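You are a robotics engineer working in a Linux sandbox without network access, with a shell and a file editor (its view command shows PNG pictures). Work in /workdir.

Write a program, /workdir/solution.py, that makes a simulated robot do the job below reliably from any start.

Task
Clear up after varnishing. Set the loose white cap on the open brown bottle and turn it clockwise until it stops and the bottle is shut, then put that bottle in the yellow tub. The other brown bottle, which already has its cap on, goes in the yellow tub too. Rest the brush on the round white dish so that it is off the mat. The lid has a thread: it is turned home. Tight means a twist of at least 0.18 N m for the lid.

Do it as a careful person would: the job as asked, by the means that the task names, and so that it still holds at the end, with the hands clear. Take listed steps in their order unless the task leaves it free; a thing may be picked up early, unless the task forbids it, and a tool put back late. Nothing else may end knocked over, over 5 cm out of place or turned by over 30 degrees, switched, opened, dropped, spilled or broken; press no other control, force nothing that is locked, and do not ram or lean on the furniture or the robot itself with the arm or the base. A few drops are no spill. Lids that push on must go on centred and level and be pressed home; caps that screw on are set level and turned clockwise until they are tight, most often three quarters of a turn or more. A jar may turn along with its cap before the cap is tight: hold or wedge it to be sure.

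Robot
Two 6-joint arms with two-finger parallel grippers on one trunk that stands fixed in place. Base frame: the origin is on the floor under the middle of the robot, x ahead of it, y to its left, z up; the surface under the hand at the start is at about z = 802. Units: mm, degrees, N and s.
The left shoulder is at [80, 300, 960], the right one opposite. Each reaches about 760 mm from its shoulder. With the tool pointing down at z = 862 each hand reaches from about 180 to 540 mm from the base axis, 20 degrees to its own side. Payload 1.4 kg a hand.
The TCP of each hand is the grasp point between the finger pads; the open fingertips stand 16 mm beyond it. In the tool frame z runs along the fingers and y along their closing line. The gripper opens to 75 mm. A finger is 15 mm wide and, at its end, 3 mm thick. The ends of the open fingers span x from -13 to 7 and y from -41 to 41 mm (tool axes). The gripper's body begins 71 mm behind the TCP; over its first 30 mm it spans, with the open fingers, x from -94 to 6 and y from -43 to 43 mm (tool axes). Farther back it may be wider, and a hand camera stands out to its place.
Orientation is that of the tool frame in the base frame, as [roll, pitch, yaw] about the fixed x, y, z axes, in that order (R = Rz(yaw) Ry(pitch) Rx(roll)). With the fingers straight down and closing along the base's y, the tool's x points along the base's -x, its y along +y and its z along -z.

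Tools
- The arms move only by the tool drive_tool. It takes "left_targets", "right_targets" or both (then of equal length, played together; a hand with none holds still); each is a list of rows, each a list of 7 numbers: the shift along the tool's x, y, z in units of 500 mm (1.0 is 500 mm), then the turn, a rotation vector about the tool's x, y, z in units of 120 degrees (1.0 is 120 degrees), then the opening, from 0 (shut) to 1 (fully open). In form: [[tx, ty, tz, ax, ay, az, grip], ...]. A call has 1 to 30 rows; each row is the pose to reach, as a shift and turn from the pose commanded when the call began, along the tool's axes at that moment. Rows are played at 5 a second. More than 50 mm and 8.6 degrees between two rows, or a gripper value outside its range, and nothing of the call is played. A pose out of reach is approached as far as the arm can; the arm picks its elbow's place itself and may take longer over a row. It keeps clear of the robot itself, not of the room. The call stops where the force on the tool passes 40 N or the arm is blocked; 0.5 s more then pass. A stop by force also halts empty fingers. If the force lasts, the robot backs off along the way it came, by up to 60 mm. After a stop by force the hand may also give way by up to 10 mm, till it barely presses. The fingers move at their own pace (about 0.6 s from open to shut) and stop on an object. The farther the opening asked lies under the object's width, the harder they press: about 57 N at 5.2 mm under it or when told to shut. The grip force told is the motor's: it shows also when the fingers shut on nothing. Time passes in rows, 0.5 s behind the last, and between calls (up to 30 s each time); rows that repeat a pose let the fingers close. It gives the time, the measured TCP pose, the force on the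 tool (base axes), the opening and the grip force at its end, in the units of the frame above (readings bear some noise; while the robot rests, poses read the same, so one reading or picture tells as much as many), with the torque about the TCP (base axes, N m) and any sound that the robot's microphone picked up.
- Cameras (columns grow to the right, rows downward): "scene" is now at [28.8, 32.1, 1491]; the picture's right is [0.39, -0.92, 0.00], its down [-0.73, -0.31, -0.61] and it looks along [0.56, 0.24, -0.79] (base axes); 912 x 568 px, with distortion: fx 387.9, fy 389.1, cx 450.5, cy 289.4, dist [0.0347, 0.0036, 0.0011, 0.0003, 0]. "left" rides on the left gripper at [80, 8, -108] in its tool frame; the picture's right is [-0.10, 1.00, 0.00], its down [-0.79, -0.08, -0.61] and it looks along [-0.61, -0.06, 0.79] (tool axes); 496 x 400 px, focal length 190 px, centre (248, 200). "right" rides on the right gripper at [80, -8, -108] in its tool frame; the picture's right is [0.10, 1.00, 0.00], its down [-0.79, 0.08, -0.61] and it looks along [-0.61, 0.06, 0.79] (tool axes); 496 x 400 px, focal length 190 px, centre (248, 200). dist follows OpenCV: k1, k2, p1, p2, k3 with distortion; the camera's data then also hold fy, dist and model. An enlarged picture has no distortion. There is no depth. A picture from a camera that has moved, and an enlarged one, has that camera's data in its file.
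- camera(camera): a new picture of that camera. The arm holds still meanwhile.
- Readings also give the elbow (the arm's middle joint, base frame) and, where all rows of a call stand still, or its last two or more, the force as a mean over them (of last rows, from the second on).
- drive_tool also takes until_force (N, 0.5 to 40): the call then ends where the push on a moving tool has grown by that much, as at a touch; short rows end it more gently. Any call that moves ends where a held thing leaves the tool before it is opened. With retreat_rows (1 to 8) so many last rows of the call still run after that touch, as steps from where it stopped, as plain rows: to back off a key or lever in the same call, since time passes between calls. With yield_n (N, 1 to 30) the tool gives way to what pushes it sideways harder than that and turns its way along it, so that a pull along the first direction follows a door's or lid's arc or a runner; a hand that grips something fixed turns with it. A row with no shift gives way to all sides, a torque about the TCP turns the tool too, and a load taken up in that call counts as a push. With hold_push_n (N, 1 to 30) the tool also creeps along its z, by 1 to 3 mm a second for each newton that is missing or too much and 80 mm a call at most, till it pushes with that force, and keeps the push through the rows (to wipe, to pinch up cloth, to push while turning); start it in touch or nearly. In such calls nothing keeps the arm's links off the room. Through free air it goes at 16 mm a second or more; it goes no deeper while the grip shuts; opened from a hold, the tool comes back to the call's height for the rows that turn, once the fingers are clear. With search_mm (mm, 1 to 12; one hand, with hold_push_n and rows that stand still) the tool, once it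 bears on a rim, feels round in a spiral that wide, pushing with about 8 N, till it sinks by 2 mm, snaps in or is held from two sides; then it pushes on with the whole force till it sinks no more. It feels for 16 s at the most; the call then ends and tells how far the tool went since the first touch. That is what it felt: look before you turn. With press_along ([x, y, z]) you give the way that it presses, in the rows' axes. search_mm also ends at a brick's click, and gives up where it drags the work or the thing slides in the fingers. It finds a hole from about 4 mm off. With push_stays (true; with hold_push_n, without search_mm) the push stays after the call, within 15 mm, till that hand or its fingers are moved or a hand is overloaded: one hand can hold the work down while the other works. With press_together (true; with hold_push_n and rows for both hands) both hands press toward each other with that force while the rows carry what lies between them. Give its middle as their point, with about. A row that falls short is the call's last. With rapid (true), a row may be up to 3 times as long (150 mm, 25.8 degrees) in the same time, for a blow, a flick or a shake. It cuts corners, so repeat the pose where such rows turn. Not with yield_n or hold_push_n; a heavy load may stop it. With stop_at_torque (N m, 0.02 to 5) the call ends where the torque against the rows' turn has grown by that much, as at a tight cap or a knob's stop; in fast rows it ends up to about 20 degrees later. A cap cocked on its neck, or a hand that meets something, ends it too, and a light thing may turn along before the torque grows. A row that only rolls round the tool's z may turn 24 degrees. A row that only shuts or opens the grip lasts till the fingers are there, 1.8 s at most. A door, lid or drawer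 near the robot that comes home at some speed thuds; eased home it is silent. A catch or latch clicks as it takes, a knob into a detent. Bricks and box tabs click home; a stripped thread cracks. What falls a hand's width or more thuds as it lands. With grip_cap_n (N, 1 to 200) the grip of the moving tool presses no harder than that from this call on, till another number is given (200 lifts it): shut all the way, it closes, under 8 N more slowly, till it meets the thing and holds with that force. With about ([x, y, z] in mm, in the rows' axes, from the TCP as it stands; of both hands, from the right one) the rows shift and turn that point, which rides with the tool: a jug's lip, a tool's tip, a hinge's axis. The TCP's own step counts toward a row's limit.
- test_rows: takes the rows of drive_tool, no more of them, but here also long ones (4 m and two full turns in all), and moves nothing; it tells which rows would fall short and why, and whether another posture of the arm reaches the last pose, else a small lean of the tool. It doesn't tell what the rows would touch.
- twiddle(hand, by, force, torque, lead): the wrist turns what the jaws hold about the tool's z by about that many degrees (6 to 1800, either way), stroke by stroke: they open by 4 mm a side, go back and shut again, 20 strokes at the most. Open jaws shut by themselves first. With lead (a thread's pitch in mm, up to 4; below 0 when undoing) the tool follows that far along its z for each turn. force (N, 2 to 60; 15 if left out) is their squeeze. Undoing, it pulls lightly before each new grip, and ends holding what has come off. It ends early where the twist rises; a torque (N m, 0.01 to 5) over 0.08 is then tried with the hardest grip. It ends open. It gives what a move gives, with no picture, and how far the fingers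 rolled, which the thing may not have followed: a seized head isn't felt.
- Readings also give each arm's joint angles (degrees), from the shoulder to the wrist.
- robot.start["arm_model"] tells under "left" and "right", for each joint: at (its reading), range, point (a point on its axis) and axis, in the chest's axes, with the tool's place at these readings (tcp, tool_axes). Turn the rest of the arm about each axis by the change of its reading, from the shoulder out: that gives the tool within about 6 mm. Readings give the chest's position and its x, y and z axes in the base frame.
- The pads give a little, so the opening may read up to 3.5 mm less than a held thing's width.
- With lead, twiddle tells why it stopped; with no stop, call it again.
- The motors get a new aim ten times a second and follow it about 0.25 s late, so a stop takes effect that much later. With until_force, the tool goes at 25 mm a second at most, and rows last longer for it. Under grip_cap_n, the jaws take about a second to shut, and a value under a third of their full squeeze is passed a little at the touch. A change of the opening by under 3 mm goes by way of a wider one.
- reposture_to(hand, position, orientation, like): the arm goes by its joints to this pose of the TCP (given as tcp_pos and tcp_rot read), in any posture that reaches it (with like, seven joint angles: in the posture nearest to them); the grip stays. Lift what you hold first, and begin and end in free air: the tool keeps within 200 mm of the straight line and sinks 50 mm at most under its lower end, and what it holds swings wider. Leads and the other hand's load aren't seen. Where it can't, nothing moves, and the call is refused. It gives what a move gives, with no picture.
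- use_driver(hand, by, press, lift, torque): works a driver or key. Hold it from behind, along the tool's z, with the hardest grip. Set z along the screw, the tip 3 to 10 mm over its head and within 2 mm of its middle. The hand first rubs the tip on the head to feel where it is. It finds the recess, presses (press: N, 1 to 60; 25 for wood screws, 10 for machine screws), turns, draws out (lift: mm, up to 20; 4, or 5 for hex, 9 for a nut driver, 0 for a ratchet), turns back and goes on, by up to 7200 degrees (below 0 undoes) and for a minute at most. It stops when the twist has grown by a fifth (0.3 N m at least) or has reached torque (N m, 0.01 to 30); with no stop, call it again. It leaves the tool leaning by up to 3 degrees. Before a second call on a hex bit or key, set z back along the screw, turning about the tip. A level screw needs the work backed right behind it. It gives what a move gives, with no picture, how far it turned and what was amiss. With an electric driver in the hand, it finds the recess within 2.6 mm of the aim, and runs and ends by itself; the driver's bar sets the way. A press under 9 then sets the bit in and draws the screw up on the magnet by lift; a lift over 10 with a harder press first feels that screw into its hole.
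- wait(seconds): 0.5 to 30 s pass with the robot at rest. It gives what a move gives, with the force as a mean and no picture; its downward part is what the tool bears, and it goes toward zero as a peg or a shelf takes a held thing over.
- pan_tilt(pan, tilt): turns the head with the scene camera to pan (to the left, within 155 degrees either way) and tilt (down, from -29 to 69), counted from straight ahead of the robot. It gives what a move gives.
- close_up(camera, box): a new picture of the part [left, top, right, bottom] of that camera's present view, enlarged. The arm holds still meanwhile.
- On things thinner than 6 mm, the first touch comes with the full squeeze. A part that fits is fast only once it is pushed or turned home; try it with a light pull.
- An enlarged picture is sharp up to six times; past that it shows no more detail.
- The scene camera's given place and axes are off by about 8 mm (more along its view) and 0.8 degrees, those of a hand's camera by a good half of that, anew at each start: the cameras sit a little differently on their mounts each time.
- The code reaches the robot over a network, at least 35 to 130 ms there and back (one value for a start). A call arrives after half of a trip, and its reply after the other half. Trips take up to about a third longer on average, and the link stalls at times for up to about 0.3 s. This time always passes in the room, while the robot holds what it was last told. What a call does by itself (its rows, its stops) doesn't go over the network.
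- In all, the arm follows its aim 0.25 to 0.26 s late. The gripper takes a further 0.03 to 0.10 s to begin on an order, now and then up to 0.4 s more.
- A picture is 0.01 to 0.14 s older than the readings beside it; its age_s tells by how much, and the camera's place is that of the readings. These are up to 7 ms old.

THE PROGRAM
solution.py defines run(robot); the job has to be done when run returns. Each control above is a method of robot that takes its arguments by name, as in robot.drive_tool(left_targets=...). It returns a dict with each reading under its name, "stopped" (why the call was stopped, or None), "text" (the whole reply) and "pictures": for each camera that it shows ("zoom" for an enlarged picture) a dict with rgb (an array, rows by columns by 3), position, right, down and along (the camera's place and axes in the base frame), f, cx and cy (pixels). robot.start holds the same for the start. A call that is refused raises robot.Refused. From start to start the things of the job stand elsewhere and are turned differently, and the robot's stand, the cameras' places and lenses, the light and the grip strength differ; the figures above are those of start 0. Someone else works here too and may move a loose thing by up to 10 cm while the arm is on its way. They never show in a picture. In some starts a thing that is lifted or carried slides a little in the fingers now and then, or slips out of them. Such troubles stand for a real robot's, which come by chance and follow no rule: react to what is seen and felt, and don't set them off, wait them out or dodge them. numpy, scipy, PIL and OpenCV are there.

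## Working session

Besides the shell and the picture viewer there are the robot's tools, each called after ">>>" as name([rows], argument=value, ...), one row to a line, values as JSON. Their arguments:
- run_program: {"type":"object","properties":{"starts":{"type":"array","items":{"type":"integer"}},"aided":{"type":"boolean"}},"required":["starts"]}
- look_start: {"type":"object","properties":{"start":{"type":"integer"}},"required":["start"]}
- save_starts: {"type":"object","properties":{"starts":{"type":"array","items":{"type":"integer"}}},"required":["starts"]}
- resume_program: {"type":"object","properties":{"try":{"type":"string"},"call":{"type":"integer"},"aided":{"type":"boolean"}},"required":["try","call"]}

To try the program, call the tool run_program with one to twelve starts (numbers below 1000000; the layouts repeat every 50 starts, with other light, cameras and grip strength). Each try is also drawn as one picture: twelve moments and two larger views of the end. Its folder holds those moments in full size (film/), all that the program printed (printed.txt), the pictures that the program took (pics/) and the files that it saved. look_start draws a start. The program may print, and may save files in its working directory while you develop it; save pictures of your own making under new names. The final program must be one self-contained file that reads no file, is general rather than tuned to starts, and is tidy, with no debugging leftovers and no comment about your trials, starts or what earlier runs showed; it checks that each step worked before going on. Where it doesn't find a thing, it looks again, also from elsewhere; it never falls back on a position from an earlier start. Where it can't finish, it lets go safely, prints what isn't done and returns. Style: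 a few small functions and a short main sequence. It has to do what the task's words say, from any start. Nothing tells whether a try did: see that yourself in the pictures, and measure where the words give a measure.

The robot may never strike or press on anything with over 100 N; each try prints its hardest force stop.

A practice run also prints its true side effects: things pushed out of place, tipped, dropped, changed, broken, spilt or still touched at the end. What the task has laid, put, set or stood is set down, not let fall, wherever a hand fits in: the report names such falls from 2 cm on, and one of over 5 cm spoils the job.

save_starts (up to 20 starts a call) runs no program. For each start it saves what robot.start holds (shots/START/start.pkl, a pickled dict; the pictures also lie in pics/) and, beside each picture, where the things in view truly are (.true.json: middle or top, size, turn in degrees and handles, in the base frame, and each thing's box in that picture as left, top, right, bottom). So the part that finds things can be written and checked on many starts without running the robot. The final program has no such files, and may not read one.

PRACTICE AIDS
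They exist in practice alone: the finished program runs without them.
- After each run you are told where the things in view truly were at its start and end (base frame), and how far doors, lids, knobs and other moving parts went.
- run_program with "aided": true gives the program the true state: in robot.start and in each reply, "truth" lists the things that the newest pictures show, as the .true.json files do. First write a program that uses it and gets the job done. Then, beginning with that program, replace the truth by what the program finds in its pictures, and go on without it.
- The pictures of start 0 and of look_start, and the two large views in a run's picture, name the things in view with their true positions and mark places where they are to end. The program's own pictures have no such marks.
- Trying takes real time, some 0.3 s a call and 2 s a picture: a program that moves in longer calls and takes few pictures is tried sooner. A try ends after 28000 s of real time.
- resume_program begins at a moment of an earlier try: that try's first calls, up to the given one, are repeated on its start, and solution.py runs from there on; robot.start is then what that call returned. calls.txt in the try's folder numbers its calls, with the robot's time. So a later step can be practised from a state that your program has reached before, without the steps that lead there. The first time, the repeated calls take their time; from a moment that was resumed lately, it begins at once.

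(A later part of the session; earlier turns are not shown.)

```bash
cd /workdir && cat src/a_geometry.py src/b_vision.py
```

```text
"""Clear up after varnishing: cap the open bottle, put both bottles in the tub, rest the brush on the dish.

Lengths are in mm and angles in degrees. A frame is a 4 x 4 matrix in the base frame. A hand's pose is
[x, y, z, heading, tilt]: its closing line is level, and its fingers lean by tilt toward the heading.
A thing's frame has its origin under its middle; "held" is that frame as seen from the tool.

The main sequence is at the end. It first learns the errors of the arms and cameras from the things on the mat.
Before each step it looks at all things anew, and it repeats a step till the pictures show it done.
"""
import collections
import itertools

import cv2
import numpy as np
from numpy.linalg import inv, norm
from scipy.optimize import least_squares
from scipy.spatial.transform import Rotation

TABLE = 801.0


class Trouble(Exception):
    """A step did not work."""


# ---------------------------------------------------------------- frames

def shift(x, y=0.0, z=0.0):
    frame = np.eye(4)
    frame[:3, 3] = x, y, z
    return frame


def turn(axis, angle):
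    c, s = np.cos(np.radians(angle)), np.sin(np.radians(angle))
    i, j = {'x': (1, 2), 'y': (2, 0), 'z': (0, 1)}[axis]
    frame = np.eye(4)
    frame[i, i], frame[i, j], frame[j, i], frame[j, j] = c, -s, s, c
    return frame


def nudge(change):
    """The frame of a shift (first three numbers) and a rotation vector (last three)."""
    frame = shift(*change[:3])
    frame[:3, :3] = cv2.Rodrigues(np.radians(change[3:]))[0]
    return frame


def as_change(frame):
    return np.r_[frame[:3, 3], Rotation.from_matrix(frame[:3, :3]).as_rotvec(degrees=True)]


def apply(frame, points):
    return np.asarray(points) @ frame[:3, :3].T + frame[:3, 3]


def bearing(vector):
    return np.degrees(np.arctan2(vector[1], vector[0]))


def wrap(angle):
    return (angle + 180) % 360 - 180


def tool_frame(pose):
    return shift(*pose[:3]) @ turn('z', pose[3]) @ turn('y', 180 - pose[4])


def tool_pose(frame):
    heading = wrap(bearing(frame[:, 1]) - 90)
    fingers = (turn('z', -heading) @ frame)[:, 2]
    return np.array([*frame[:3, 3], heading, bearing([-fingers[2], fingers[0]])])


# ---------------------------------------------------------------- the arm's geometry

SHOULDER, UPPER_ARM, FOREARM, WRIST, HAND = 20.0, 264.0, 252.2, 73.9, (44.0, 0.0, 166.4)
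JOINT_LOW = np.array([-145, -85, 3, -72, -86, -116])
JOINT_HIGH = np.array([145, 115, 159, 100, 86, 116])
JOINT_AXES = 'zyyyxz'
LINKS = [shift(SHOULDER), shift(0, 0, UPPER_ARM), shift(0, 0, FOREARM), shift(0, 0, WRIST), np.eye(4), shift(*HAND)]


def chain(base, joints):
    """The frames of the six joints and of the tool."""
    frames = [base]
    for axis, angle, link in zip(JOINT_AXES, joints, LINKS):
        frames.append(frames[-1] @ turn(axis, angle) @ link)
    return frames


def solve_joints(base, tool):
    """Joint angles for a tool frame; out of reach, the elbow comes out straight."""
    wrist = apply(tool, np.negative(HAND)) - base[:3, 3]
    swing = bearing(wrist)
    axes = turn('z', -swing) @ tool
    pitch = np.arctan2(axes[0, 2], axes[2, 2]) % (2 * np.pi)
    out = np.hypot(*wrist[:2]) - SHOULDER - WRIST * np.sin(pitch)
    high = wrist[2] - WRIST * np.cos(pitch)
    cosine = (out ** 2 + high ** 2 - UPPER_ARM ** 2 - FOREARM ** 2) / (2 * UPPER_ARM * FOREARM)
    elbow = np.arccos(np.clip(cosine, -1, 1))
    lift = np.arctan2(out, high) - np.arctan2(FOREARM * np.sin(elbow), UPPER_ARM + FOREARM * np.cos(elbow))
    rest = [lift, elbow, pitch - lift - elbow, -np.arcsin(axes[1, 2]), np.arctan2(axes[1, 0], axes[1, 1])]
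    return np.array([swing, *np.degrees(rest)])


# ---------------------------------------------------------------- the things, as convex coloured parts

def lathe(*rings, core=(0.0, 0.0)):
    """Points of a solid given by (height, radius) rings, drawn round a rectangle of half-sizes core."""
    angles = (np.arange(48) + 0.5) * np.pi / 24
    circle = np.c_[np.cos(angles), np.sin(angles)]
    return np.vstack([np.c_[circle * radius + np.sign(circle) * core, np.full(48, height)] for height, radius in rings])


def slab(*stations):
    """Points of a flat, slightly sloping piece given by (x, half-width) stations."""
    return np.array([(x, side * half, z + x / 22) for x, half in stations for side in (-1, 1) for z in (6.0, 10.0)])


def bottle_body(shoulder):
    slope = (0, 20.1), (3, 19.6), (6, 18.2), (16, 11.5)
    return lathe((0, 19), (2, 20.1), *[(shoulder + height, radius) for height, radius in slope])


def cap_body(foot):
    return lathe((foot, 13), (foot + 10, 13), (foot + 11, 12))


COLLAR = lathe((63.5, 13), (65, 13))
SHAPES = {
    'open bottle': [('brown', bottle_body(47)), ('white', COLLAR), ('brown', lathe((65, 10.1), (76, 10.1)))],
    'capped bottle': [('brown', bottle_body(47)), ('white', np.vstack([COLLAR, cap_body(69)]))],
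    'other bottle': [('brown', bottle_body(40)), ('white', cap_body(61))],
    'cap': [('grey', cap_body(0)), ('white', lathe((10.1, 12.9), (11, 12)))],
    'held cap': [('shaded', cap_body(0))],
    'tub': [('yellow', lathe((0, 6), (4.5, 13.3), (53.3, 13.3), (55, 11.6), core=(51.7, 36.7)))],
    'dish': [('white', lathe((0, 36.2), (28, 42), (29, 41)))],
    'brush': [('wood', slab((-85, 2), (-81, 8), (-72, 10.8), (-62, 11.7), (-50, 11), (-21, 7.2))),
              ('wood', slab((-21, 7.2), (-2, 14), (11.5, 18)))],
}
# Each thing's bulk: the half-sizes of a rectangle, the radius drawn round it, and the height.
BULKS = {'open bottle': (0, 0, 20, 76), 'capped bottle': (0, 0, 20, 80), 'other bottle': (0, 0, 20, 72),
         'cap': (0, 0, 13, 11), 'tub': (52, 37, 13, 55), 'dish': (0, 0, 42, 29), 'brush': (75, 9, 10, 13)}
# The headings to try for the things that are not round.
HEADINGS = {'tub': range(0, 180, 15), 'brush': range(0, 360, 12)}
FALLEN = {'fallen ' + name: name for name in ('open bottle', 'capped bottle', 'other bottle')}
LYING = shift(-40, 0, 20) @ turn('y', 90)
SHAPES.update({name: [(colour, apply(LYING, part)) for colour, part in SHAPES[FALLEN[name]]] for name in FALLEN})
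BULKS.update(dict.fromkeys(FALLEN, (20, 0, 20, 40)))
HEADINGS.update(dict.fromkeys(FALLEN, range(0, 360, 15)))
# How much brighter than the mat the pale colours are, and the mix of channels in which each colour's edges show.
PALE = {'white': 1.6, 'shaded': 1.35, 'grey': 1.1}
CONTRAST = {'brown': (1, 0, -1), 'wood': (1, 0, -0.6), 'yellow': (0, 1, -1), **dict.fromkeys(PALE, (0, 0, 0.5))}
LABELS = {colour: label for label, colour in enumerate(CONTRAST, 1)}


def distance(points, name, frame):
    """About how far the points lie outside the thing."""
    long, wide, radius, height = BULKS[name]
    local = apply(inv(frame), points)
    aside = norm(np.maximum(np.abs(local[..., :2]) - (long, wide), 0), axis=-1) - radius
    if name == 'tub':
        aside = np.abs(aside + 2) - 2
    return np.maximum(aside, np.abs(local[..., 2] - height / 2) - height / 2)


def has_colour(colour, rgb):
    """Which of the values, given in units of the mat's grey, are of that colour."""
    r, g, b = np.moveaxis(rgb, -1, 0)
    if colour in PALE:
        return (b > PALE[colour]) & (r < 1.35 * b)
    if colour == 'wood':
        return (r > 1.13 * b) & (r - b > 0.2) & (g < 1.8 * b)
    if colour == 'yellow':
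        return (g > 1.5 * b) & (g - b > 0.25) & (g - b > 0.64 * (r - b))
    return (r > 1.35 * b) & (r - b > 0.2) & (g - b < 0.64 * (r - b))


# ---------------------------------------------------------------- pictures

def camera_frame(picture):
    frame = shift(*picture['position'])
    frame[:3, :3] = np.c_[picture['right'], picture['down'], picture['along']]
    return frame


class View:
    """An undistorted picture in units of the mat's grey, with the camera that took it."""

    def __init__(self, picture, eye):
        self.eye, self.given = eye, camera_frame(picture)
        self.frame = eye.true_frame(self.given)
        self.f = np.array([picture['f'], picture.get('fy', picture['f'])])
        self.centre = np.array([picture['cx'], picture['cy']]) - 0.5
        image = np.asarray(picture['rgb'], np.float32)
        if 'dist' in picture:
            lens = np.array([[self.f[0], 0, self.centre[0]], [0, self.f[1], self.centre[1]], [0, 0, 1]])
            image = cv2.undistort(image, lens, np.array(picture['dist'], float))
        self.size = np.array(image.shape[1::-1])
        image = cv2.GaussianBlur(image, (0, 0), 0.6)
        self.image = image / self.mat_grey(image)
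        self.masks = {colour: has_colour(colour, self.image).astype(np.float32) for colour in CONTRAST}

    def mat_grey(self, image):
        pixels = np.mgrid[0:self.size[0]:4, 0:self.size[1]:4].reshape(2, -1).T
        values = image[pixels[:, 1], pixels[:, 0]] + 0.5
        plain = values.max(1) < 1.4 * values.min(1)
        on_mat = plain & in_work_area(self.on_level(pixels, TABLE))
        values = values[on_mat] if on_mat.sum() > 100 else values
        return np.median(values[values[:, 1] < 2.2 * np.percentile(values[:, 1], 35)], axis=0)

    def project(self, points, frame=None):
        local = apply(inv(self.frame if frame is None else frame), points)
        return local[..., :2] / np.maximum(local[..., 2:], 1.0) * self.f + self.centre

    def rays(self, pixels):
        return np.insert((pixels - self.centre) / self.f, 2, 1, axis=-1) @ self.frame[:3, :3].T

    def on_level(self, pixels, z):
        """Where the rays through these pixels meet the level z."""
        rays = self.rays(pixels)
        return self.frame[:3, 3] + rays * ((z - self.frame[2, 3]) / np.minimum(rays[..., 2:], -1e-3))

    def slide(self, point, pixels, height):
        """The least shift that moves the point by these pixels, with height mm upward counted as 20 mm sideways."""
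        ray, away = self.rays(self.project(point) + pixels), point - self.frame[:3, 3]
        weighed = ray * (1, 1, (20 / height) ** 2)
        return ray * (weighed @ away) / (weighed @ ray) - away

    def sample(self, pixels):
        return cv2.remap(self.image, pixels.astype(np.float32), None, cv2.INTER_LINEAR, borderMode=cv2.BORDER_REPLICATE)

    def holds(self, pixels, margin=0):
        return np.all((pixels >= margin) & (pixels < self.size - margin), axis=-1)

    def scale(self, point):
        """Pixels per mm at that point."""
        return self.f[0] / max(apply(inv(self.frame), point)[2], 30.0)


def in_work_area(points):
    return (points[..., 0] > 190) & (points[..., 0] < 900) & (np.abs(points[..., 1]) < 570)


def skin(name, frame):
    return apply(frame, np.vstack([part for _, part in SHAPES[name]]))


def middle(name, frame):
    points = skin(name, np.eye(4))
    return apply(frame, (points.min(0) + points.max(0)) / 2)


def outlines(view, name, frame):
    """For each part, from far to near, its colour and its outline's corners in the thing's frame and in the picture.

    A bottle's white parts are left out where they are seen against the room instead of the mat.
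    """
    found, rays = [], [apply(frame, points.mean(0)) - view.frame[:3, 3] for _, points in SHAPES[name]]
    for ray, (colour, points) in sorted(zip(rays, SHAPES[name]), key=lambda part: -norm(part[0])):
        if colour == 'white' and 'bottle' in name and ray[2] > -0.16 * norm(ray):
            continue
        pixels = view.project(apply(frame, points))
        hull = cv2.convexHull(pixels.astype(np.float32), returnPoints=False).ravel()
        found.append((colour, points[hull], pixels[hull]))
    return found


def match(view, name, frame, reach=0, height=0.01):
    """How well the thing fits the picture (1 at best), and its frame after the best slide of up to reach pixels.

    Grey parts count for nothing here, since they may look like the mat.
    """
    parts = outlines(view, name, frame)
    centre = middle(name, frame)
    band = max(2, int(5 * view.scale(centre)))
    corners = np.vstack([pixels for _, _, pixels in parts])
    low = np.floor(corners.min(0)).astype(int) - band
    size = np.ceil(corners.max(0)).astype(int) + band - low
    if np.any(size > 2 * view.size):
        return -1.0, frame
    drawn = np.zeros(size[::-1], np.uint8)
    for colour, _, pixels in parts:
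        cv2.fillConvexPoly(drawn, np.round((pixels - low) * 16).astype(np.int32), LABELS[colour], shift=4)
    telling = (cv2.dilate(drawn, np.ones((2 * band - 1,) * 2, np.uint8)) > 0) & (drawn != LABELS['grey'])
    window = shift(*(reach - low))[:2, [0, 1, 3]]
    scores = 0
    for colour in {colour for colour, _, _ in parts} - {'grey'}:
        mask = cv2.warpAffine(view.masks[colour], window, tuple(size + 2 * reach), flags=cv2.INTER_NEAREST)
        wanted = np.where(drawn == LABELS[colour], 1.0, -0.6 * telling).astype(np.float32)
        scores = scores + cv2.matchTemplate(mask, wanted, cv2.TM_CCORR)
    _, best, _, place = cv2.minMaxLoc(scores)
    frame = shift(*view.slide(centre, np.subtract(place, reach), height)) @ frame
    return best / np.count_nonzero(drawn * telling), frame


def find_edges(view, name, frame, reach):
    """Points of the outline with their normals and the edges within reach mm; and what share has an edge."""
    parts = outlines(view, name, frame)
    reach = max(2.5, reach * view.scale(middle(name, frame)))
    steps = np.arange(-reach - 2, reach + 2.1, 0.5)
    found, count = [], 0
    for index, (colour, points, pixels) in enumerate(parts):
        sides = np.roll(pixels, -1, 0) - pixels
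        ends = np.cumsum(norm(sides, axis=1))
        along = (np.arange(48) + 0.5) / 48 * ends[-1]
        k = np.searchsorted(ends, along)
        part = 1 - ((ends[k] - along) / norm(sides[k], axis=1))[:, None]
        points = points[k] + part * (np.roll(points, -1, 0)[k] - points[k])
        pixels = view.project(apply(frame, points))
        normals = sides[k][:, ::-1] * (1, -1) / norm(sides[k], axis=1)[:, None]
        line = view.sample(pixels[:, None] + steps[:, None] * normals[:, None])
        level = line @ CONTRAST[colour]
        drop = (level[:, 2:-6] + level[:, 3:-5] - level[:, 5:-3] - level[:, 6:-2]) / 2
        inside = has_colour(colour, 1.5 * line[:, :-8]) | has_colour(colour, 1.5 * line[:, 1:-7])
        peak = (drop * inside * (1 - 0.4 * (steps[4:-4] / reach) ** 2)).argmax(1).clip(1, drop.shape[1] - 2)
        before, top, after = (drop[np.arange(48), peak + d] for d in (-1, 0, 1))
        offset = steps[4 + peak] + 0.25 * (before - after) / np.minimum(before - 2 * top + after, -1e-6)
        shown = view.holds(pixels, 3)
        for _, _, cover in parts[index + 1:]:
            shown &= [cv2.pointPolygonTest(cover.astype(np.float32), tuple(pixel), True) < -1 for pixel in pixels]
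        good = shown & (top > 0.08) & (top >= np.maximum(before, after)) & inside[np.arange(48), peak]
        found.append(np.c_[points, normals, pixels + offset[:, None] * normals][good])
        count += shown.sum()
    return np.vstack(found), sum(map(len, found)) / max(count, 1)


def edge_gaps(view, edges, frame, camera=None):
    """How far, in pixels, the thing's outline lies outside the edges that were found."""
    return np.sum((view.project(apply(frame, edges[:, :3]), camera) - edges[:, 5:]) * edges[:, 3:5], axis=1)


def refine(view, name, frame, freedom, reaches=(6, 2.5, 1.2, 0.7)):
    """Fit the thing to the picture's edges; freedom says how far it may shift and turn about the base axes."""
    def moved(change):
        return shift(*centre) @ nudge(change[:6] * freedom) @ shift(*-centre) @ frame

    def misfit(change):
        return np.r_[soften((edge_gaps(view, edges, moved(change)) + change[6] / 2) / noise), change]

    centre, change = middle(name, frame), np.zeros(7)
    for reach in reaches:
        edges, _ = find_edges(view, name, moved(change), reach)
        if len(edges) >= 8:
            noise = max(0.4, 0.15 * reach * view.scale(centre))
            change = least_squares(misfit, change, max_nfev=12).x
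    return moved(change)


def soften(errors):
    """Errors whose squares grow only slowly, so that stray edges count for little."""
    return np.sign(errors) * np.sqrt(np.log1p(errors ** 2))


def leeway(name, height, lean=0):
    return np.array([20, 20, height, lean, lean, 20 if name in HEADINGS else 0])


def quality(view, name, frame):
    """How well both the colours and the edges bear the thing out (1 at best)."""
    return min(match(view, name, frame)[0], find_edges(view, name, frame, 1.5)[1])


def search(view, name):
    """The places on the mat where the picture shows something like the thing, as (score, frame), best first."""
    colour = next(colour for colour, _ in SHAPES[name] if colour != 'grey')
    mask = cv2.morphologyEx(view.masks[colour], cv2.MORPH_CLOSE, np.ones((3, 3))).astype(np.uint8)
    _, _, stats, centres = cv2.connectedComponentsWithStats(mask)
    found = []
    for (_, _, width, height, area), pixel in zip(stats[1:], centres[1:]):
        poses = [turn('z', heading) for heading in HEADINGS.get(name, [0])]
        point = view.on_level(pixel, TABLE + middle(name, poses[0])[2])
        frames = [shift(*point - middle(name, pose)) @ pose for pose in poses]
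        expected = sum(cv2.contourArea(p.astype(np.float32)) for _, _, p in outlines(view, name, frames[0]))
        if in_work_area(point) and 0.15 * expected < area < 12 * expected:
            _, frame = max((match(view, name, f, int(max(width, height) // 2)) for f in frames), key=lambda m: m[0])
            frame = refine(view, name, frame, leeway(name, 0.3))
            found.append((quality(view, name, frame), frame))
    return sorted([(score, frame) for score, frame in found if in_work_area(frame[:3, 3])], key=lambda m: -m[0])


def spot(view, name, frame, reach, height, lean=0, least=0.5):
    """The thing's frame as the view shows it within reach mm of the given one, or None."""
    centre = middle(name, frame)
    if not view.holds(view.project(centre), 5):
        return None
    _, frame = match(view, name, frame, int(reach * view.scale(centre)) + 1, height)
    frame = refine(view, name, frame, leeway(name, height, lean))
    return frame if quality(view, name, frame) > least else None
```

```bash
cd /workdir && cat src/c_robot.py src/d_sensing.py
```

```text
# ---------------------------------------------------------------- what is known, and how well

class Belief:
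    """A joint estimate (mean and covariance) of the robot's own errors and of the things' places."""

    def __init__(self):
        self.slots, self.mean, self.cov = {}, np.zeros(0), np.zeros((0, 0))

    def __getitem__(self, name):
        return self.mean[self.slots[name]]

    def assume(self, name, values, doubt):
        if name not in self.slots:
            self.slots[name] = len(self.mean) + np.arange(len(doubt))
            self.mean, self.cov = np.pad(self.mean, (0, len(doubt))), np.pad(self.cov, (0, len(doubt)))
        slots = self.slots[name]
        self.mean[slots] = values
        self.cov[slots] = self.cov[:, slots] = 0
        self.cov[slots, slots] = np.square(doubt)

    def learn(self, names, misfit, limit=30):
        """Adjust the named estimates till misfit() is least, unless that would be too great a surprise."""
        def errors(change):
            self.mean = before + gain @ change
            return np.r_[misfit(), change]

        before, slots = self.mean, np.concatenate([self.slots[name] for name in names])
        gain = self.cov[:, slots] @ inv(np.linalg.cholesky(self.cov[np.ix_(slots, slots)])).T
        fit = least_squares(errors, np.zeros(len(slots)), method='lm', max_nfev=200)
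        if 2 * fit.cost > limit:
            self.mean = before
            return False
        self.mean = before + gain @ fit.x
        self.cov = self.cov + gain @ (inv(fit.jac.T @ fit.jac) - np.eye(len(slots))) @ gain.T
        return True


# ---------------------------------------------------------------- the robot

# For each joint: how far it trails its aim, the least move that it follows, and its stiffness in N m per degree.
FRICTION = np.array([0.22, 0.65, 0.35, 0.25, 0.17, 0.33])
PLAY = np.array([0.05, 0.12, 0.12, 0.15, 0.12, 0.3])
STIFFNESS = np.radians([80, 80, 80, 10, 10, 10])
SAG = np.array([0.0, 0.5, 0.8])
HAND_CAMERA = shift(80, 0, -108)


class Eye:
    """A camera whose given place is corrected by what has been learnt of its errors."""

    def __init__(self, cell, name):
        self.cell, self.name = cell, name

    def look(self):
        return View(self.cell.call('camera', camera=self.name)['pictures'][self.name], self)

    def zoom(self, view, points, room=1.5):
        """An enlarged picture of the points, which the plain view shows."""
        pixels = view.project(points)
        half = np.clip((room * np.ptp(pixels, axis=0) / view.size).max(), 1 / 6, 0.8) * view.size / 2
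        centre = np.clip((pixels.min(0) + pixels.max(0)) / 2, half, view.size - half)
        box = np.round(np.r_[centre - half, centre + half]).astype(int).tolist()
        return View(self.cell.call('close_up', camera=self.name, box=box)['pictures']['zoom'], self)


class Head(Eye):
    def true_frame(self, given):
        pan, tilt = self.cell.now['head pan, tilt']
        mount = shift(*given[:3, 3]) @ turn('z', pan) @ turn('y', tilt)
        return mount @ nudge(self.cell.belief['scene']) @ inv(mount) @ given


class Arm(Eye):
    """An arm that is told true poses: it allows for its joints' offsets, sag and friction."""

    def __init__(self, cell, side):
        super().__init__(cell, side)
        self.sign = 1 if side == 'left' else -1
        self.base = shift(60, 300 * self.sign, 960)
        self.sent, self.opening, self.load = self.read_frame(), 1.0, None

    def read(self, what):
        return np.array(self.cell.now[f'{self.name}_{what}'])

    def read_frame(self):
        frame = shift(*self.read('tcp_pos'))
        frame[:3, :3] = Rotation.from_euler('xyz', self.read('tcp_rot'), degrees=True).as_matrix()
        return frame

    def joints(self):
        return solve_joints(self.base, self.read_frame())

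    def aim(self):
        return solve_joints(self.base, self.sent)

    def joint_errors(self, joints):
        errors = self.cell.belief[self.name]
        return errors[:6] + np.r_[0, (SAG + errors[6:9]) * np.sin(np.radians(np.cumsum(joints[1:4]))), 0, 0]

    def frame(self):
        """Where the tool truly is."""
        joints = self.joints()
        return chain(self.base, joints + self.joint_errors(joints))[-1]

    def pose(self):
        return tool_pose(self.frame())

    def true_frame(self, given):
        mount = HAND_CAMERA @ nudge(self.cell.belief[self.name][9:]) @ inv(HAND_CAMERA)
        return self.frame() @ mount @ inv(self.read_frame()) @ given

    def joints_for(self, frame):
        """The joint readings at which the tool truly has that frame."""
        joints = solve_joints(self.base, frame)
        return joints - self.joint_errors(joints - self.joint_errors(joints))

    def polar(self, pose):
        """A pose as [radius, swing, z, heading against the swing, tilt] about the shoulder."""
        away = pose[:2] - self.base[:2, 3]
        return np.array([norm(away), bearing(away), pose[2], wrap(pose[3] - bearing(away)), pose[4]])

    def unpolar(self, polar):
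        place = apply(self.base @ turn('z', polar[1]), [polar[0], 0, 0])
        return np.array([*place[:2], polar[2], polar[1] + polar[3], polar[4]])

    def give(self, joints, push):
        """How far the aim must lie beyond these joint angles for the tool to push down with that force."""
        frames = chain(self.base, joints)
        torques = [frame[:3, 'xyz'.index(axis)] @ np.cross(frames[-1][:3, 3] - frame[:3, 3], [0, 0, -push]) / 1000
                   for axis, frame in zip(JOINT_AXES, frames)]
        return torques / STIFFNESS

    def rest(self):
        """Make the pose that the arm has the commanded one."""
        self.sent = self.read_frame()
        self.cell.call('reposture_to', hand=self.name, position=self.read('tcp_pos').tolist(),
                       orientation=self.read('tcp_rot').tolist(), like=self.read('joint angles').tolist())

    def send(self, frames):
        """Play one row for each tool frame, and check that the arm has followed."""
        rows = [[*(as_change(inv(self.sent) @ f) / np.repeat([500, 120], 3)).tolist(), self.opening] for f in frames]
        reply = self.cell.call('drive_tool', **{self.name + '_targets': rows})
        self.sent = frames[-1]
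        astray = norm((self.sent - self.read_frame())[:3, 3]) > 70
        if reply['stopped']:
            self.sent = self.read_frame()
        elif astray or 'out of reach' in reply['text']:
            print('   RESYNC', astray, reply['text'])  # DEV
            self.rest()
        if astray or reply['stopped']:
            raise Trouble(f"the {self.name} arm did not get there: {reply['stopped'] or 'it fell short'}")

    def play(self, aims, step):
        """Drive through these joint aims by up to step mm a row, starting and ending softly."""
        aims = np.array([self.aim(), *np.clip(aims, JOINT_LOW, JOINT_HIGH)])
        frames = [chain(self.base, aim)[-1] for aim in aims]
        moves = [as_change(inv(a) @ b) for a, b in zip(frames, frames[1:])]
        way = np.cumsum([0] + [max(norm(move[:3]), 6 * norm(move[3:]), 1e-6) / step for move in moves])
        calls = int(way[-1] / 13) + 1
        times = np.linspace(0, 1, int(1.9 * way[-1] / calls) + 4)[1:]
        for call in range(calls):
            marks = (call + times ** 3 * (10 - 15 * times + 6 * times ** 2)) * way[-1] / calls
            self.send([chain(self.base, aim)[-1] for aim in np.transpose([np.interp(marks, way, a) for a in aims.T])])

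    def go(self, *poses, step=45, push=0):
        """Move through the poses, each joint aimed ahead by its friction; push is a downward force to keep up."""
        corners = [self.polar(np.asarray(pose, float)) for pose in (self.pose(), *poses)]
        way = [self.unpolar(p) for a, b in zip(corners, corners[1:]) for p in np.linspace(a, b, 13)[1:]]
        joints = np.array([self.joints()] + [self.joints_for(tool_frame(pose)) for pose in way])
        aims, slack = [], np.zeros(6)
        for before, after in zip(joints, joints[1:]):
            slack = np.clip(slack + (after - before) / PLAY, -1, 1)
            aims.append(after + slack * FRICTION + self.give(after, push))
        self.play(aims, step)

    def settle(self, pose, within=1.5):
        """Go slowly to the pose, then urge on the joints that stick short of it, unless the hand rests on something."""
        self.go(pose, step=12)
        goal = self.joints_for(tool_frame(pose))
        urge = (self.aim() - goal) / FRICTION
        for _ in range(12):
            if norm((self.pose() - pose)[:3] * (1, 1, 0.6)) < within or self.read('wrist_force')[2] > 7:
                break
            left = goal - self.joints()
            way = np.sign(left) * (np.abs(left) > PLAY)
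            urge = np.clip(np.where(way * urge > 0, urge + 0.3 * way, 0.6 * way), -2.5, 2.5)
            self.send([chain(self.base, np.clip(goal + urge * FRICTION, JOINT_LOW, JOINT_HIGH))[-1]])
        print('   settled', _, self.pose() - pose)  # DEV
        if norm((self.pose() - pose)[:3]) > 8:
            raise Trouble(f'the {self.name} arm does not get where it should')

    def relax(self):
        """Stop pushing on whatever the hand touches."""
        self.play([self.joints()], 12)

    def dip(self, depth, push):
        """Sink from the shoulder alone, so that the other joints add no sideways error."""
        joints = self.joints()
        joints[1] += np.degrees(depth / (self.polar(self.pose())[0] - SHOULDER)) + FRICTION[1]
        self.play([joints, joints + self.give(joints, push)], 6)

    def grip(self, gap):
        """Open or shut the fingers to that gap and return the gap that they keep."""
        self.opening = gap / 75
        self.send([self.sent] * 2)
        return float(self.read('finger_gap'))


class Things(dict):
    """The frames of the things that have been found, by name."""

    def __missing__(self, name):
        raise Trouble(f'the {name} is not to be found')


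class Cell:
    """The robot, its latest readings and what is known of the things."""

    def __init__(self, robot):
        self.robot, self.now = robot, robot.start
        self.tight, self.tub_drawn, self.setbacks = False, False, 0
        self.head, self.arms = Head(self, 'scene'), [Arm(self, 'right'), Arm(self, 'left')]
        self.forget()

    def forget(self):
        self.belief, self.things, self.ground, self.right_limit = Belief(), Things(), [], -np.inf
        self.belief.assume('scene', 0, [8, 6, 6, 0.6, 0.6, 0.6])
        for arm in self.arms:
            self.belief.assume(arm.name, 0, [0.5, 1.5, 1.5, 2, 2, 2.3, 0.5, 0.4, 0.3, 4, 4, 4, 0.4, 0.4, 0.4])

    def call(self, tool, **arguments):
        try:
            reply = getattr(self.robot, tool)(**arguments)
        except self.robot.Refused as refusal:
            raise Trouble(f'{tool} was refused: {refusal}') from refusal
        if 'head pan, tilt' in reply:
            self.now = reply
        return reply
# ---------------------------------------------------------------- finding the things

THINGS = ('tub', 'open bottle', 'other bottle', 'dish', 'brush', 'cap')
# The states in which each thing may be found.
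GUISES = [('tub',), ('dish',), ('other bottle', 'fallen other bottle'), ('brush',),
          ('open bottle', 'capped bottle', 'fallen open bottle', 'fallen capped bottle'), ('cap',)]


def standing(x, y, heading=0.0):
    return shift(x, y, TABLE) @ turn('z', heading)


def explained(cell, view, name, frame):
    """Whether the line of sight to that frame passes through another thing."""
    pixel = view.project(middle(name, frame))
    line = np.array([view.on_level(pixel, TABLE + height) for height in range(1, 80, 4)])
    guises = next(guises for guises in GUISES if name in guises)
    others = [other for other in cell.things if other not in guises and (other, HOMES.get(name)) != ('tub', 'tub')]
    return any(distance(line, other, cell.things[other]).min() < 0 for other in others)


def close_by(view, frame):
    return norm((frame - view.frame)[:3, 3]) < 250


def hints(cell, view, name):
    """Frames at which the view may show the thing, each with its credit: first where it was, then elsewhere."""
    if name in cell.things:
        frame = spot(view, name, cell.things[name], 10, 2 if close_by(view, cell.things[name]) else 0.3, least=0.25)
        if frame is not None:
            yield 0.2, frame
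    for score, frame in search(view, name):
        if score > 0.15 and not explained(cell, view, name, frame):
            yield 0, frame


def levelled(view, name, frame, level):
    """The frame, slid along the line of sight to that level."""
    centre = middle(name, frame)
    return shift(*view.on_level(view.project(centre), centre[2] - frame[2, 3] + level) - centre) @ frame


def find(cell, view, name):
    """Check the view's hints of the thing in enlarged pictures; return the best (score, picture, frame) or None."""
    best = 0.6, None, None
    for credit, hint in itertools.islice(hints(cell, view, name), 4):
        close = view.eye.zoom(view, skin(name, hint))
        near = close_by(view, hint) and name != 'brush'
        _, frame = match(close, name, hint, 10, 3 if near else 0.01)
        frame = refine(close, name, frame, leeway(name, 3 if near else 8))
        if name == 'tub' and frame[:, 0] @ cell.things.get(name, frame)[:, 0] < 0:
            frame = frame @ turn('z', 180)
        score = credit + quality(close, name, frame) + 0.2 * in_tub(cell, name, hint)
        print(f'      {view.eye.name} {name} credit {credit} score {score:.2f} z {frame[2, 3] - hint[2, 3]:.1f}', hint[:2, 3])  # DEV
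        if score > best[0]:
            best = score, close, frame if near else levelled(close, name, frame, hint[2, 3])
        if score > 0.75:
            break
    return best if best[1] else None


def apart(name, frame, other):
    """How far the thing has to move to get from one frame to the other."""
    if name not in HEADINGS:
        return norm((frame - other)[:, 3])
    return norm(skin(name, frame) - skin(name, other), axis=1).max()


def note(cell, name, frame):
    """Note the thing's new frame, and take along what stands in the tub."""
    if name == 'tub' and name in cell.things:
        for bottle in [thing for thing in (*BOTTLES, *FALLEN) if at_home(cell, thing)]:
            cell.things[bottle] = frame @ inv(cell.things[name]) @ cell.things[bottle]
    cell.things[name] = frame


def learn_from(cell, view, name, frame):
    """Improve the estimates of the camera and of the thing from the thing's edges in the view."""
    def misfit():
        camera = view.eye.true_frame(view.given) @ nudge(cell.belief['jitter'])
        return edge_gaps(view, edges, standing(*cell.belief[name]), camera) / noise

    edges, _ = find_edges(view, name, frame, 1.5)
    blur = 0.25 + 0.25 * view.scale(middle(name, frame))
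    edges = edges[np.abs(edge_gaps(view, edges, frame)) < 2 * blur]
    noise = blur * np.sqrt(len(edges) / 8)
    if len(edges) < 15 or not cell.belief.learn([view.eye.name, name, 'jitter'], misfit):
        return False
    view.frame = view.eye.true_frame(view.given)
    cell.things.update({thing: standing(*cell.belief[thing]) for thing in cell.things})
    return True


def learn_all(cell, view):
    """Learn from each known thing in a hand's view; once one has served, the others are sought close by."""
    cell.belief.assume('jitter', 0, [0.6, 0.6, 0.6, 0.12, 0.12, 0.12])
    reach = 60
    for name in list(cell.things):
        frame = spot(view, name, cell.things[name], reach, 8)
        if frame is not None and learn_from(cell, view, name, frame):
            reach = 25


def survey(cell, view):
    """Add to the known things those that the view shows."""
    cell.belief.assume('jitter', 0, [0.3, 0.3, 0.3, 0.03, 0.03, 0.03])
    for name in THINGS:
        found = None if name in cell.things else find(cell, view, name)
        if found:
            _, close, frame = found
            cell.things[name] = frame
            cell.belief.assume(name, [*frame[:2, 3], bearing(frame[:, 0])], [99, 99, 20 if name in HEADINGS else 0.01])
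            learn_from(cell, close, name, refine(close, name, frame, leeway(name, 8)))
            view.frame = close.frame


def mat_edge(view):
    """The y at which the dark mat ends on the right."""
    places = np.mgrid[520:850:10, -100:-700:-5, TABLE:TABLE + 1].T[0]
    pale = np.percentile(view.sample(view.project(places))[..., 1], 25, axis=1) > 1.5
    return places[pale, 0, 1].max(initial=-700)


def fingertip(view, point):
    """The pixel of the black fingertip that stands against something pale near that point."""
    corner = np.round(view.project(point)).astype(int) - 45
    window = view.sample(np.mgrid[0:90, 0:110].T + corner).mean(2)
    limit = window.min() + 0.3 * (np.median(window[:40]) - window.min())
    dark = cv2.morphologyEx((window <= limit).astype(np.uint8), cv2.MORPH_OPEN, np.ones((3, 3)))
    _, labels, stats, _ = cv2.connectedComponentsWithStats(dark)
    rows, columns = np.nonzero(labels == 1 + stats[1:, cv2.CC_STAT_AREA].argmax())
    return corner + (columns[rows < rows.min() + 3].mean(), rows.min() - 0.5)


def learn_fingertips(cell, arm):
    """Learn how the hand's camera sits from where it sees the open fingertips."""
    def misfit():
        return (view.project(apply(arm.frame(), tips), arm.true_frame(view.given)) - seen).ravel() / 0.7

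    view = View(cell.call('close_up', camera=arm.name, box=[168, 120, 328, 249])['pictures']['zoom'], arm)
    tips = np.array([[5.0, side * (arm.read('finger_gap') / 2 + 1.1), 16] for side in (-1, 1)])
    seen = np.array([fingertip(view, tip) for tip in apply(arm.frame(), tips)])
    return cell.belief.learn([arm.name], misfit, 16)


# ---------------------------------------------------------------- getting to know the robot

FIXTURE_GAP, NEAR_GROUND = 45, np.array([(410, -150), (410, 150)])
# Poses about the shoulder from which a hand's camera sees its fingertips against the wall, and the mat.
WALL_VIEWS = [(330, 16, 1130, -8, 78), (330, 16, 1130, 2, 78), (330, 16, 1130, -18, 72)]
MAT_VIEWS = [(260, 32, 1020, 0, 20), (400, 18, 980, 60, 10), (400, 50, 980, -60, 10), (480, 30, 960, 0, 40)]


def inward(arm, polar):
    """A pose given about the shoulder, with its angles counted toward the robot's middle."""
    return arm.unpolar(np.multiply(polar, [1, -arm.sign, 1, -arm.sign, 1]))


def glide(arm, pose):
    """Move through the air; from the shoulder and back, swing inward to pass the fixtures beside the mat."""
    ends = [arm.polar(arm.pose()), arm.polar(pose)]
    swing = -arm.sign * max(20, *[-arm.sign * end[1] for end in ends])
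    lane = [arm.unpolar([end[0], swing, *end[2:]]) for end in ends]
    arm.go(*lane * int((ends[0][0] < 200) != (ends[1][0] < 200)), pose)


def tucked(arm, swing):
    return arm.unpolar((180, swing, 1010, 0, 25))


def park(arm):
    """Draw the hand up and back to the shoulder; the left one also swings out of the head's sight."""
    parked = tucked(arm, 55 if arm.name == 'left' else 0)
    if norm(arm.pose()[:3] - parked[:3]) > 20:
        rise(arm)
        glide(arm, parked)


def clear_way(cell, arm=None):
    for other in cell.arms:
        if other is not arm:
            park(other)


def calibrate(cell, arm):
    for polar in WALL_VIEWS:
        glide(arm, inward(arm, polar))
        if learn_fingertips(cell, arm):
            break
        print('   no fingertips')  # DEV
    for polar in MAT_VIEWS:
        glide(arm, inward(arm, polar))
        view = arm.look()
        learn_all(cell, view)
        survey(cell, view)


def get_ready(cell):
    """Find the things and learn the robot's errors from them; start over if something was moved meanwhile."""
    for arm in cell.arms:
        arm.rest()
        rise(arm)
        arm.go(tucked(arm, arm.polar(arm.pose())[1]))
        park(arm)
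    cell.call('pan_tilt', pan=0, tilt=56)
    for _ in range(3):
        cell.forget()
        survey(cell, cell.head.look())
        in_sight = list(cell.things)
        for arm in cell.arms[::-1]:
            calibrate(cell, arm)
            park(arm)
            print(cell.belief[arm.name])  # DEV
        cell.ground = [frame[:2, 3] for frame in cell.things.values()] + list(NEAR_GROUND)
        view = cell.head.look()
        cell.right_limit = min([mat_edge(view)] + [y - 25 for _, y in cell.ground]) - FIXTURE_GAP
        print('right limit', cell.right_limit)  # DEV
        if all(spot(view, name, cell.things[name], 1, 1, least=0.3) is not None for name in in_sight):
            break


def sweep(cell):
    """Views of the mat: the head's, and then each hand's from several places."""
    yield cell.head.look()
    for arm in cell.arms:
        clear_way(cell, arm)
        for polar in MAT_VIEWS:
            glide(arm, inward(arm, polar))
            yield arm.look()


def identify(cell, view, guises):
    """Note the thing in the guise that fits the view best; return whether any does."""
    best = 0, None, None
    for guise in sorted(guises, key=lambda guise: guise not in cell.things):
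        found = find(cell, view, guise) if best[0] < 0.85 else None
        if found and found[0] > best[0]:
            best = found[0], guise, found[2]
    _, name, frame = best
    if name:
        print(f'   stock {name} moved {apart(name, frame, cell.things.get(name, frame)):.1f}', frame[:3, 3])  # DEV
        for guise in set(guises) - {name}:
            cell.things.pop(guise, None)
        note(cell, name, frame)
    return name is not None


def take_stock(cell):
    """Park the hands and find anew each thing that they don't hold; forget what is nowhere to be seen."""
    def sought(guises):
        return guises != ('cap',) or 'open bottle' in cell.things or 'fallen open bottle' in cell.things

    clear_way(cell)
    wanted = [guises for guises in GUISES if not any(arm.load and arm.load[0] in guises for arm in cell.arms)]
    for view in sweep(cell):
        wanted = [guises for guises in wanted if sought(guises) and not identify(cell, view, guises)]
        if not wanted:
            break
    print('   unseen', wanted)  # DEV
    for name in set(sum(wanted, ())) - {'tub', 'dish'}:
        cell.things.pop(name, None)
    clear_way(cell)
```

```bash
cd /workdir && cat src/e_planning.py src/g_main.py
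```

```text
# ---------------------------------------------------------------- choosing grips and places

BOTTLES = 'capped bottle', 'other bottle'
HOMES = {'cap': 'open bottle', 'brush': 'dish', **dict.fromkeys((*BOTTLES, *FALLEN), 'tub')}
# Where each thing may be gripped: how far along it, how high the fingers end, and its width there.
GRIPS = {'cap': [(0, 0.5, 26)], 'capped bottle': [(0, 67, 26)], 'other bottle': [(0, 59, 26)],
         'open bottle': [(0, 66, 23)], 'brush': [(20, 1, 38), (-62, 1, 22)], **dict.fromkeys(FALLEN, [(-14, 8, 40)])}
TILTS = (10, 20, 30, 37, 44, 50, 58, 65, 72)
FINGER_END = (6.5, 0, 16)
# How far each joint likes to stay from its limits; the front and the top of the robot's own stand.
EASY_ROOM = np.array([10, 10, 60, 15, 40, 40])
STAND = 205, 1015
NECK, TUB_FLOOR, DISH_RIM = 76, 4, 29
RISE = shift(0, 0, 65)
LEAN = 20
FIRST_TURN = [turn('z', -angle) for angle in range(15, 91, 15)]


def hand_points(gap):
    """Points on the fingers, the gripper's body and, last, the camera, in the tool frame."""
    fingers = [(x, side * (gap / 2 + thick), 16 - 87 * back) for back in np.linspace(0, 1, 9) for side in (-1, 1)
               for thick in (0, 3 + 17 * back) for x in np.linspace(7, -8 - 86 * back, 2 + int(6 * back))]
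    body = itertools.product(np.linspace(-94, 7, 6), np.linspace(-55, 55, 7), [-75])
    camera = itertools.product((20, 45, 70, 95), (-20, 0, 20), (-100, -125))
    return np.array([*fingers, *body, *camera])


HAND_BULK = hand_points(50)


def hold(height, tilt, along=0, heading=0):
    """The frame of a thing in the tool's, if the leaning fingers come down to that height on it."""
    finger_end = shift(along, 0, height) @ turn('z', heading) @ shift(tilt / 8 - 5) @ turn('y', 180 - tilt)
    return shift(*FINGER_END) @ inv(finger_end)


def righting_grip(name):
    """The (held, width) grip on a fallen bottle's top from which a quarter turn of the wrist stands it up."""
    _, height, width = GRIPS[FALLEN[name]][0]
    return hold(10, -18, height - 35), width


def holding(frame, held):
    """The hand's pose at which the held thing has that frame."""
    return tool_pose(frame @ inv(held))


def turned(places):
    return [(cost, frame @ turn('z', angle)) for cost, frame in places for angle in range(0, 360, 15)]


def tightness(room):
    return (max(22 - room, 0) / 8) ** 2


def strain(arm, tool):
    """How awkward the tool frame is for the arm: near its limits, twisted, or swung out toward the fixtures."""
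    joints = arm.joints_for(tool)
    room = np.minimum(joints - JOINT_LOW, JOINT_HIGH - joints)
    elbow, wrist = (link[:3, 3] for link in chain(arm.base, joints)[2:4])
    if room.min() < 4 or (wrist[0] < STAND[0] and wrist[2] < STAND[1]):
        return np.inf
    outward = max(arm.sign * joints[0] + 10, 0)
    bulk = np.vstack([apply(tool, HAND_BULK), np.linspace(elbow, wrist, 5) - (0, 40, 0)])
    rightmost = bulk[bulk[:, 0] > 250, 1].min(initial=0)
    return (np.sum((np.maximum(EASY_ROOM - room, 0) / 25) ** 2) + norm(joints[4:] / 90) ** 2 + (outward / 20) ** 2
            + tightness(rightmost - arm.cell.right_limit))


def clearance(cell, points, but):
    return min([distance(points, name, frame).min() for name, frame in cell.things.items() if name not in but] + [99])


def crowding(cell, tool, gap, but):
    """How near the hand comes to the things, and its camera to the mat (0 if it is well clear)."""
    points = apply(tool, hand_points(gap))
    room = min(clearance(cell, points, but), points[-24:, 2].min() - TABLE)
    return np.inf if room < 4 else tightness(room)


def best_place(cell, arm, held, places, gap, but, moves=(RISE,)):
    """Of the (cost, frame) places for a held thing, the one where the hand is best off, also after the moves."""
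    def tools(frame):
        return [frame @ move @ inv(held) for move in (np.eye(4), *moves)]

    ahead = [(cost, frame) for cost, frame in places if abs(arm.polar(holding(frame, held))[3]) < 115]
    rated = [(cost + max(strain(arm, tool) for tool in tools(frame)), frame) for cost, frame in ahead]
    best = np.inf, None
    for cost, frame in sorted(rated, key=lambda place: place[0]):
        if cost >= best[0]:
            break
        cost += max(crowding(cell, tool, gap, but) for tool in tools(frame))
        best = min(best, (cost, frame), key=lambda place: place[0])
    return best


def nearest_arm(cell, frame):
    return min(cell.arms, key=lambda arm: norm(frame[:2, 3] - arm.base[:2, 3]))


def in_tub(cell, name, frame):
    if HOMES.get(name) != 'tub' or 'tub' not in cell.things:
        return False
    x, y, _ = apply(inv(cell.things['tub']), middle(name, frame))
    return abs(x) < 55 and abs(y) < 40


def at_home(cell, name):
    """Whether the bottle is known to be in the tub, or the brush to lie across the dish."""
    if name not in cell.things or HOMES[name] not in cell.things:
        return False
    x, y, z = apply(inv(cell.things[HOMES[name]]), middle(name, cell.things[name]))
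    return z > DISH_RIM - 4 and np.hypot(x, y) < 75 if name == 'brush' else in_tub(cell, name, cell.things[name])


def tub_places(cell, name):
    """Places on the tub's floor; those to one side, as the arm comes, leave room for the next bottle."""
    tub, places = cell.things['tub'], []
    facing = turn('z', -bearing(tub[:2, 3] - nearest_arm(cell, tub).base[:2, 3]))
    for cost, long, wide in ((0, 32, 15), (1.5, 38, 23)):
        for x, y in itertools.product((-long, -long / 2, 0, long / 2, long), (-wide, wide)):
            frame = tub @ shift(x, y, TUB_FLOOR)
            room = clearance(cell, apply(frame, [0, 0, 30]), (name, 'tub')) - 20
            aside = abs(apply(facing, (frame - tub)[:3, 3])[1])
            if room > 3:
                places.append((cost + (max(15 - room, 0) / 8) ** 2 + (45 - aside) / 20, frame))
    return places


def home_places(cell, name):
    if name == 'cap':
        return turned([(0, cell.things['open bottle'] @ shift(0, 0, NECK))])
    if name == 'brush':
        return [(0, frame @ shift(-15)) for _, frame in turned([(0, cell.things['dish'] @ shift(0, 0, DISH_RIM))])]
    return turned(tub_places(cell, name))


def free_places(cell, name):
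    """Free places on the mat between where things have stood, best where the next grip can take the thing on."""
    def off_reach(site):
        home = None if name in FALLEN else cell.things.get(HOMES.get(name))
        arm = nearest_arm(cell, standing(*site) if home is None else home)
        return abs(norm(site - arm.base[:2, 3]) - (400 if home is None else 490)) / 50

    def righting(frame):
        held, _ = righting_grip(name)
        return min(max(best_place(cell, arm, held, [(0, frame @ turn('z', error))], 50, [name])[0]
                       for error in (-10, 10)) for arm in cell.arms)

    sites = {tuple(np.round((a + (b - a) * part) / 30) * 30)
             for a, b in itertools.combinations(cell.ground, 2) for part in np.linspace(0, 1, 7)}
    long, wide, radius, _ = BULKS[name]
    places = []
    for cost, frame in turned([(off_reach(site), standing(*site)) for site in sorted(sites, key=off_reach)]):
        room = clearance(cell, apply(frame, np.linspace((-long, 0, 5), (long, 0, 5), 5)), [name]) - wide - radius
        if room > 20 and len(places) < 400:
            places.append((cost + max(70 - room, 0) / 20 + (righting(frame) if name in FALLEN else 0), frame))
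    return places


def goal_finder(cell, name, home):
    """A function that gives a grip's best (cost, frame) for the thing: at its home, or else on the mat."""
    moves, but = [RISE], [name]
    if not home:
        places = free_places(cell, name)
    elif name in FALLEN:
        places = [(cost, frame @ inv(LYING)) for cost, frame in free_places(cell, FALLEN[name])]
        moves = [LYING @ RISE @ inv(LYING)]
    else:
        places, but = home_places(cell, name), [name, HOMES[name]]
        moves += [turn('y', -LEAN), *FIRST_TURN[1::2]] * (name == 'cap')
    return lambda arm, held, width: best_place(cell, arm, held, places, width + 15, but, moves)


def grips(name, home):
    """The (held, width) ways to grip the thing."""
    if name in FALLEN and home:
        return [righting_grip(name)]
    return [(hold(height, tilt, along, heading), width) for along, height, width in GRIPS[name]
            for tilt in TILTS for heading in ((0, 180) if name in HEADINGS else (0,))]


def plan_grip(cell, name, arms, starts):
    """The best (arm, held, width, start frame) to take the thing home by, or else to move it on.

    After setbacks the costs are blurred, so that a grip that fails isn't chosen again and again.
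    """
    blur = np.random.default_rng(cell.setbacks)
    for home in (True, False):
        best_goal, plans = goal_finder(cell, name, home), []
        for arm, (held, width) in itertools.product(arms, grips(name, home)):
            cost, start = best_place(cell, arm, held, starts, width + 24, [name])
            cost += blur.uniform(0, 0.6 * cell.setbacks)
            if cost < np.inf:
                plans.append((cost + best_goal(arm, held, width)[0], arm, held, width, start))
        best = min(plans, key=lambda plan: plan[0], default=[np.inf])
        if best[0] < (12 if home else np.inf):
            return best[1:]
    raise Trouble(f'no hand can get at the {name}')
# ---------------------------------------------------------------- the job

def left_to_do(cell):
    """The things that are not yet as they should be, in the order in which to see to them."""
    fallen = [name for name in FALLEN if name in cell.things and not at_home(cell, name)]
    things = [name for name in (*BOTTLES, 'brush') if not (at_home(cell, name) or at_home(cell, 'fallen ' + name))]
    return fallen + ['cap'] * (not cell.tight) + things


def see_to(cell, name):
    if name in FALLEN:
        stand_up(cell, name)
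    elif name == 'cap':
        shut_bottle(cell)
        put_away(cell, 'capped bottle')
    else:
        put_away(cell, name)


def free_hand(cell, arm):
    """Set down what this hand alone holds, open it and draw it back."""
    if arm.load and not all(arm.load for arm in cell.arms):
        if arm.load[0] == 'capped bottle' and arm.pose()[4] > 78:
            arm.load = 'fallen capped bottle', arm.load[1] @ inv(LYING)
        take_stock(cell)
        set_aside(cell, arm)
    arm.load = None
    arm.grip(min(arm.read('finger_gap') + 30, 75))
    if arm.pose()[4] > 78:
        arm.go(tool_pose(arm.frame() @ shift(0, 0, -55)), step=25)
    park(arm)


def let_go(cell):
    """Free both hands, the one that holds the bottle's body first."""
    for arm in sorted(cell.arms, key=lambda arm: -arm.pose()[4]):
        for _ in range(3):
            for hand in cell.arms:
                hand.load = hand.load if hand.read('finger_gap') > 8 else None
            try:
                free_hand(cell, arm)
                break
            except Trouble as trouble:
                print('Trouble:', trouble)


def run(robot):
    robot = dev.Log(robot)  # DEV
    cell, tries = Cell(robot), collections.Counter()
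    robot.cell = cell  # DEV
    for _ in range(20):
        try:
            if not cell.ground:
                get_ready(cell)
            take_stock(cell)
            save_state(cell, f'stock{_}')  # DEV
            name = next((name for name in left_to_do(cell) if tries[name] < 5), None)
            if name is None:
                break
            cell.setbacks, tries[name] = tries[name], tries[name] + 1
            see_to(cell, name)
        except Trouble as trouble:
            print('Trouble:', trouble)
            print('   at call', robot.n, cell.now['text'])  # DEV
            let_go(cell)
    for name in left_to_do(cell):
        print(f'Not done: the {name} belongs at the {HOMES[name]}.')
```

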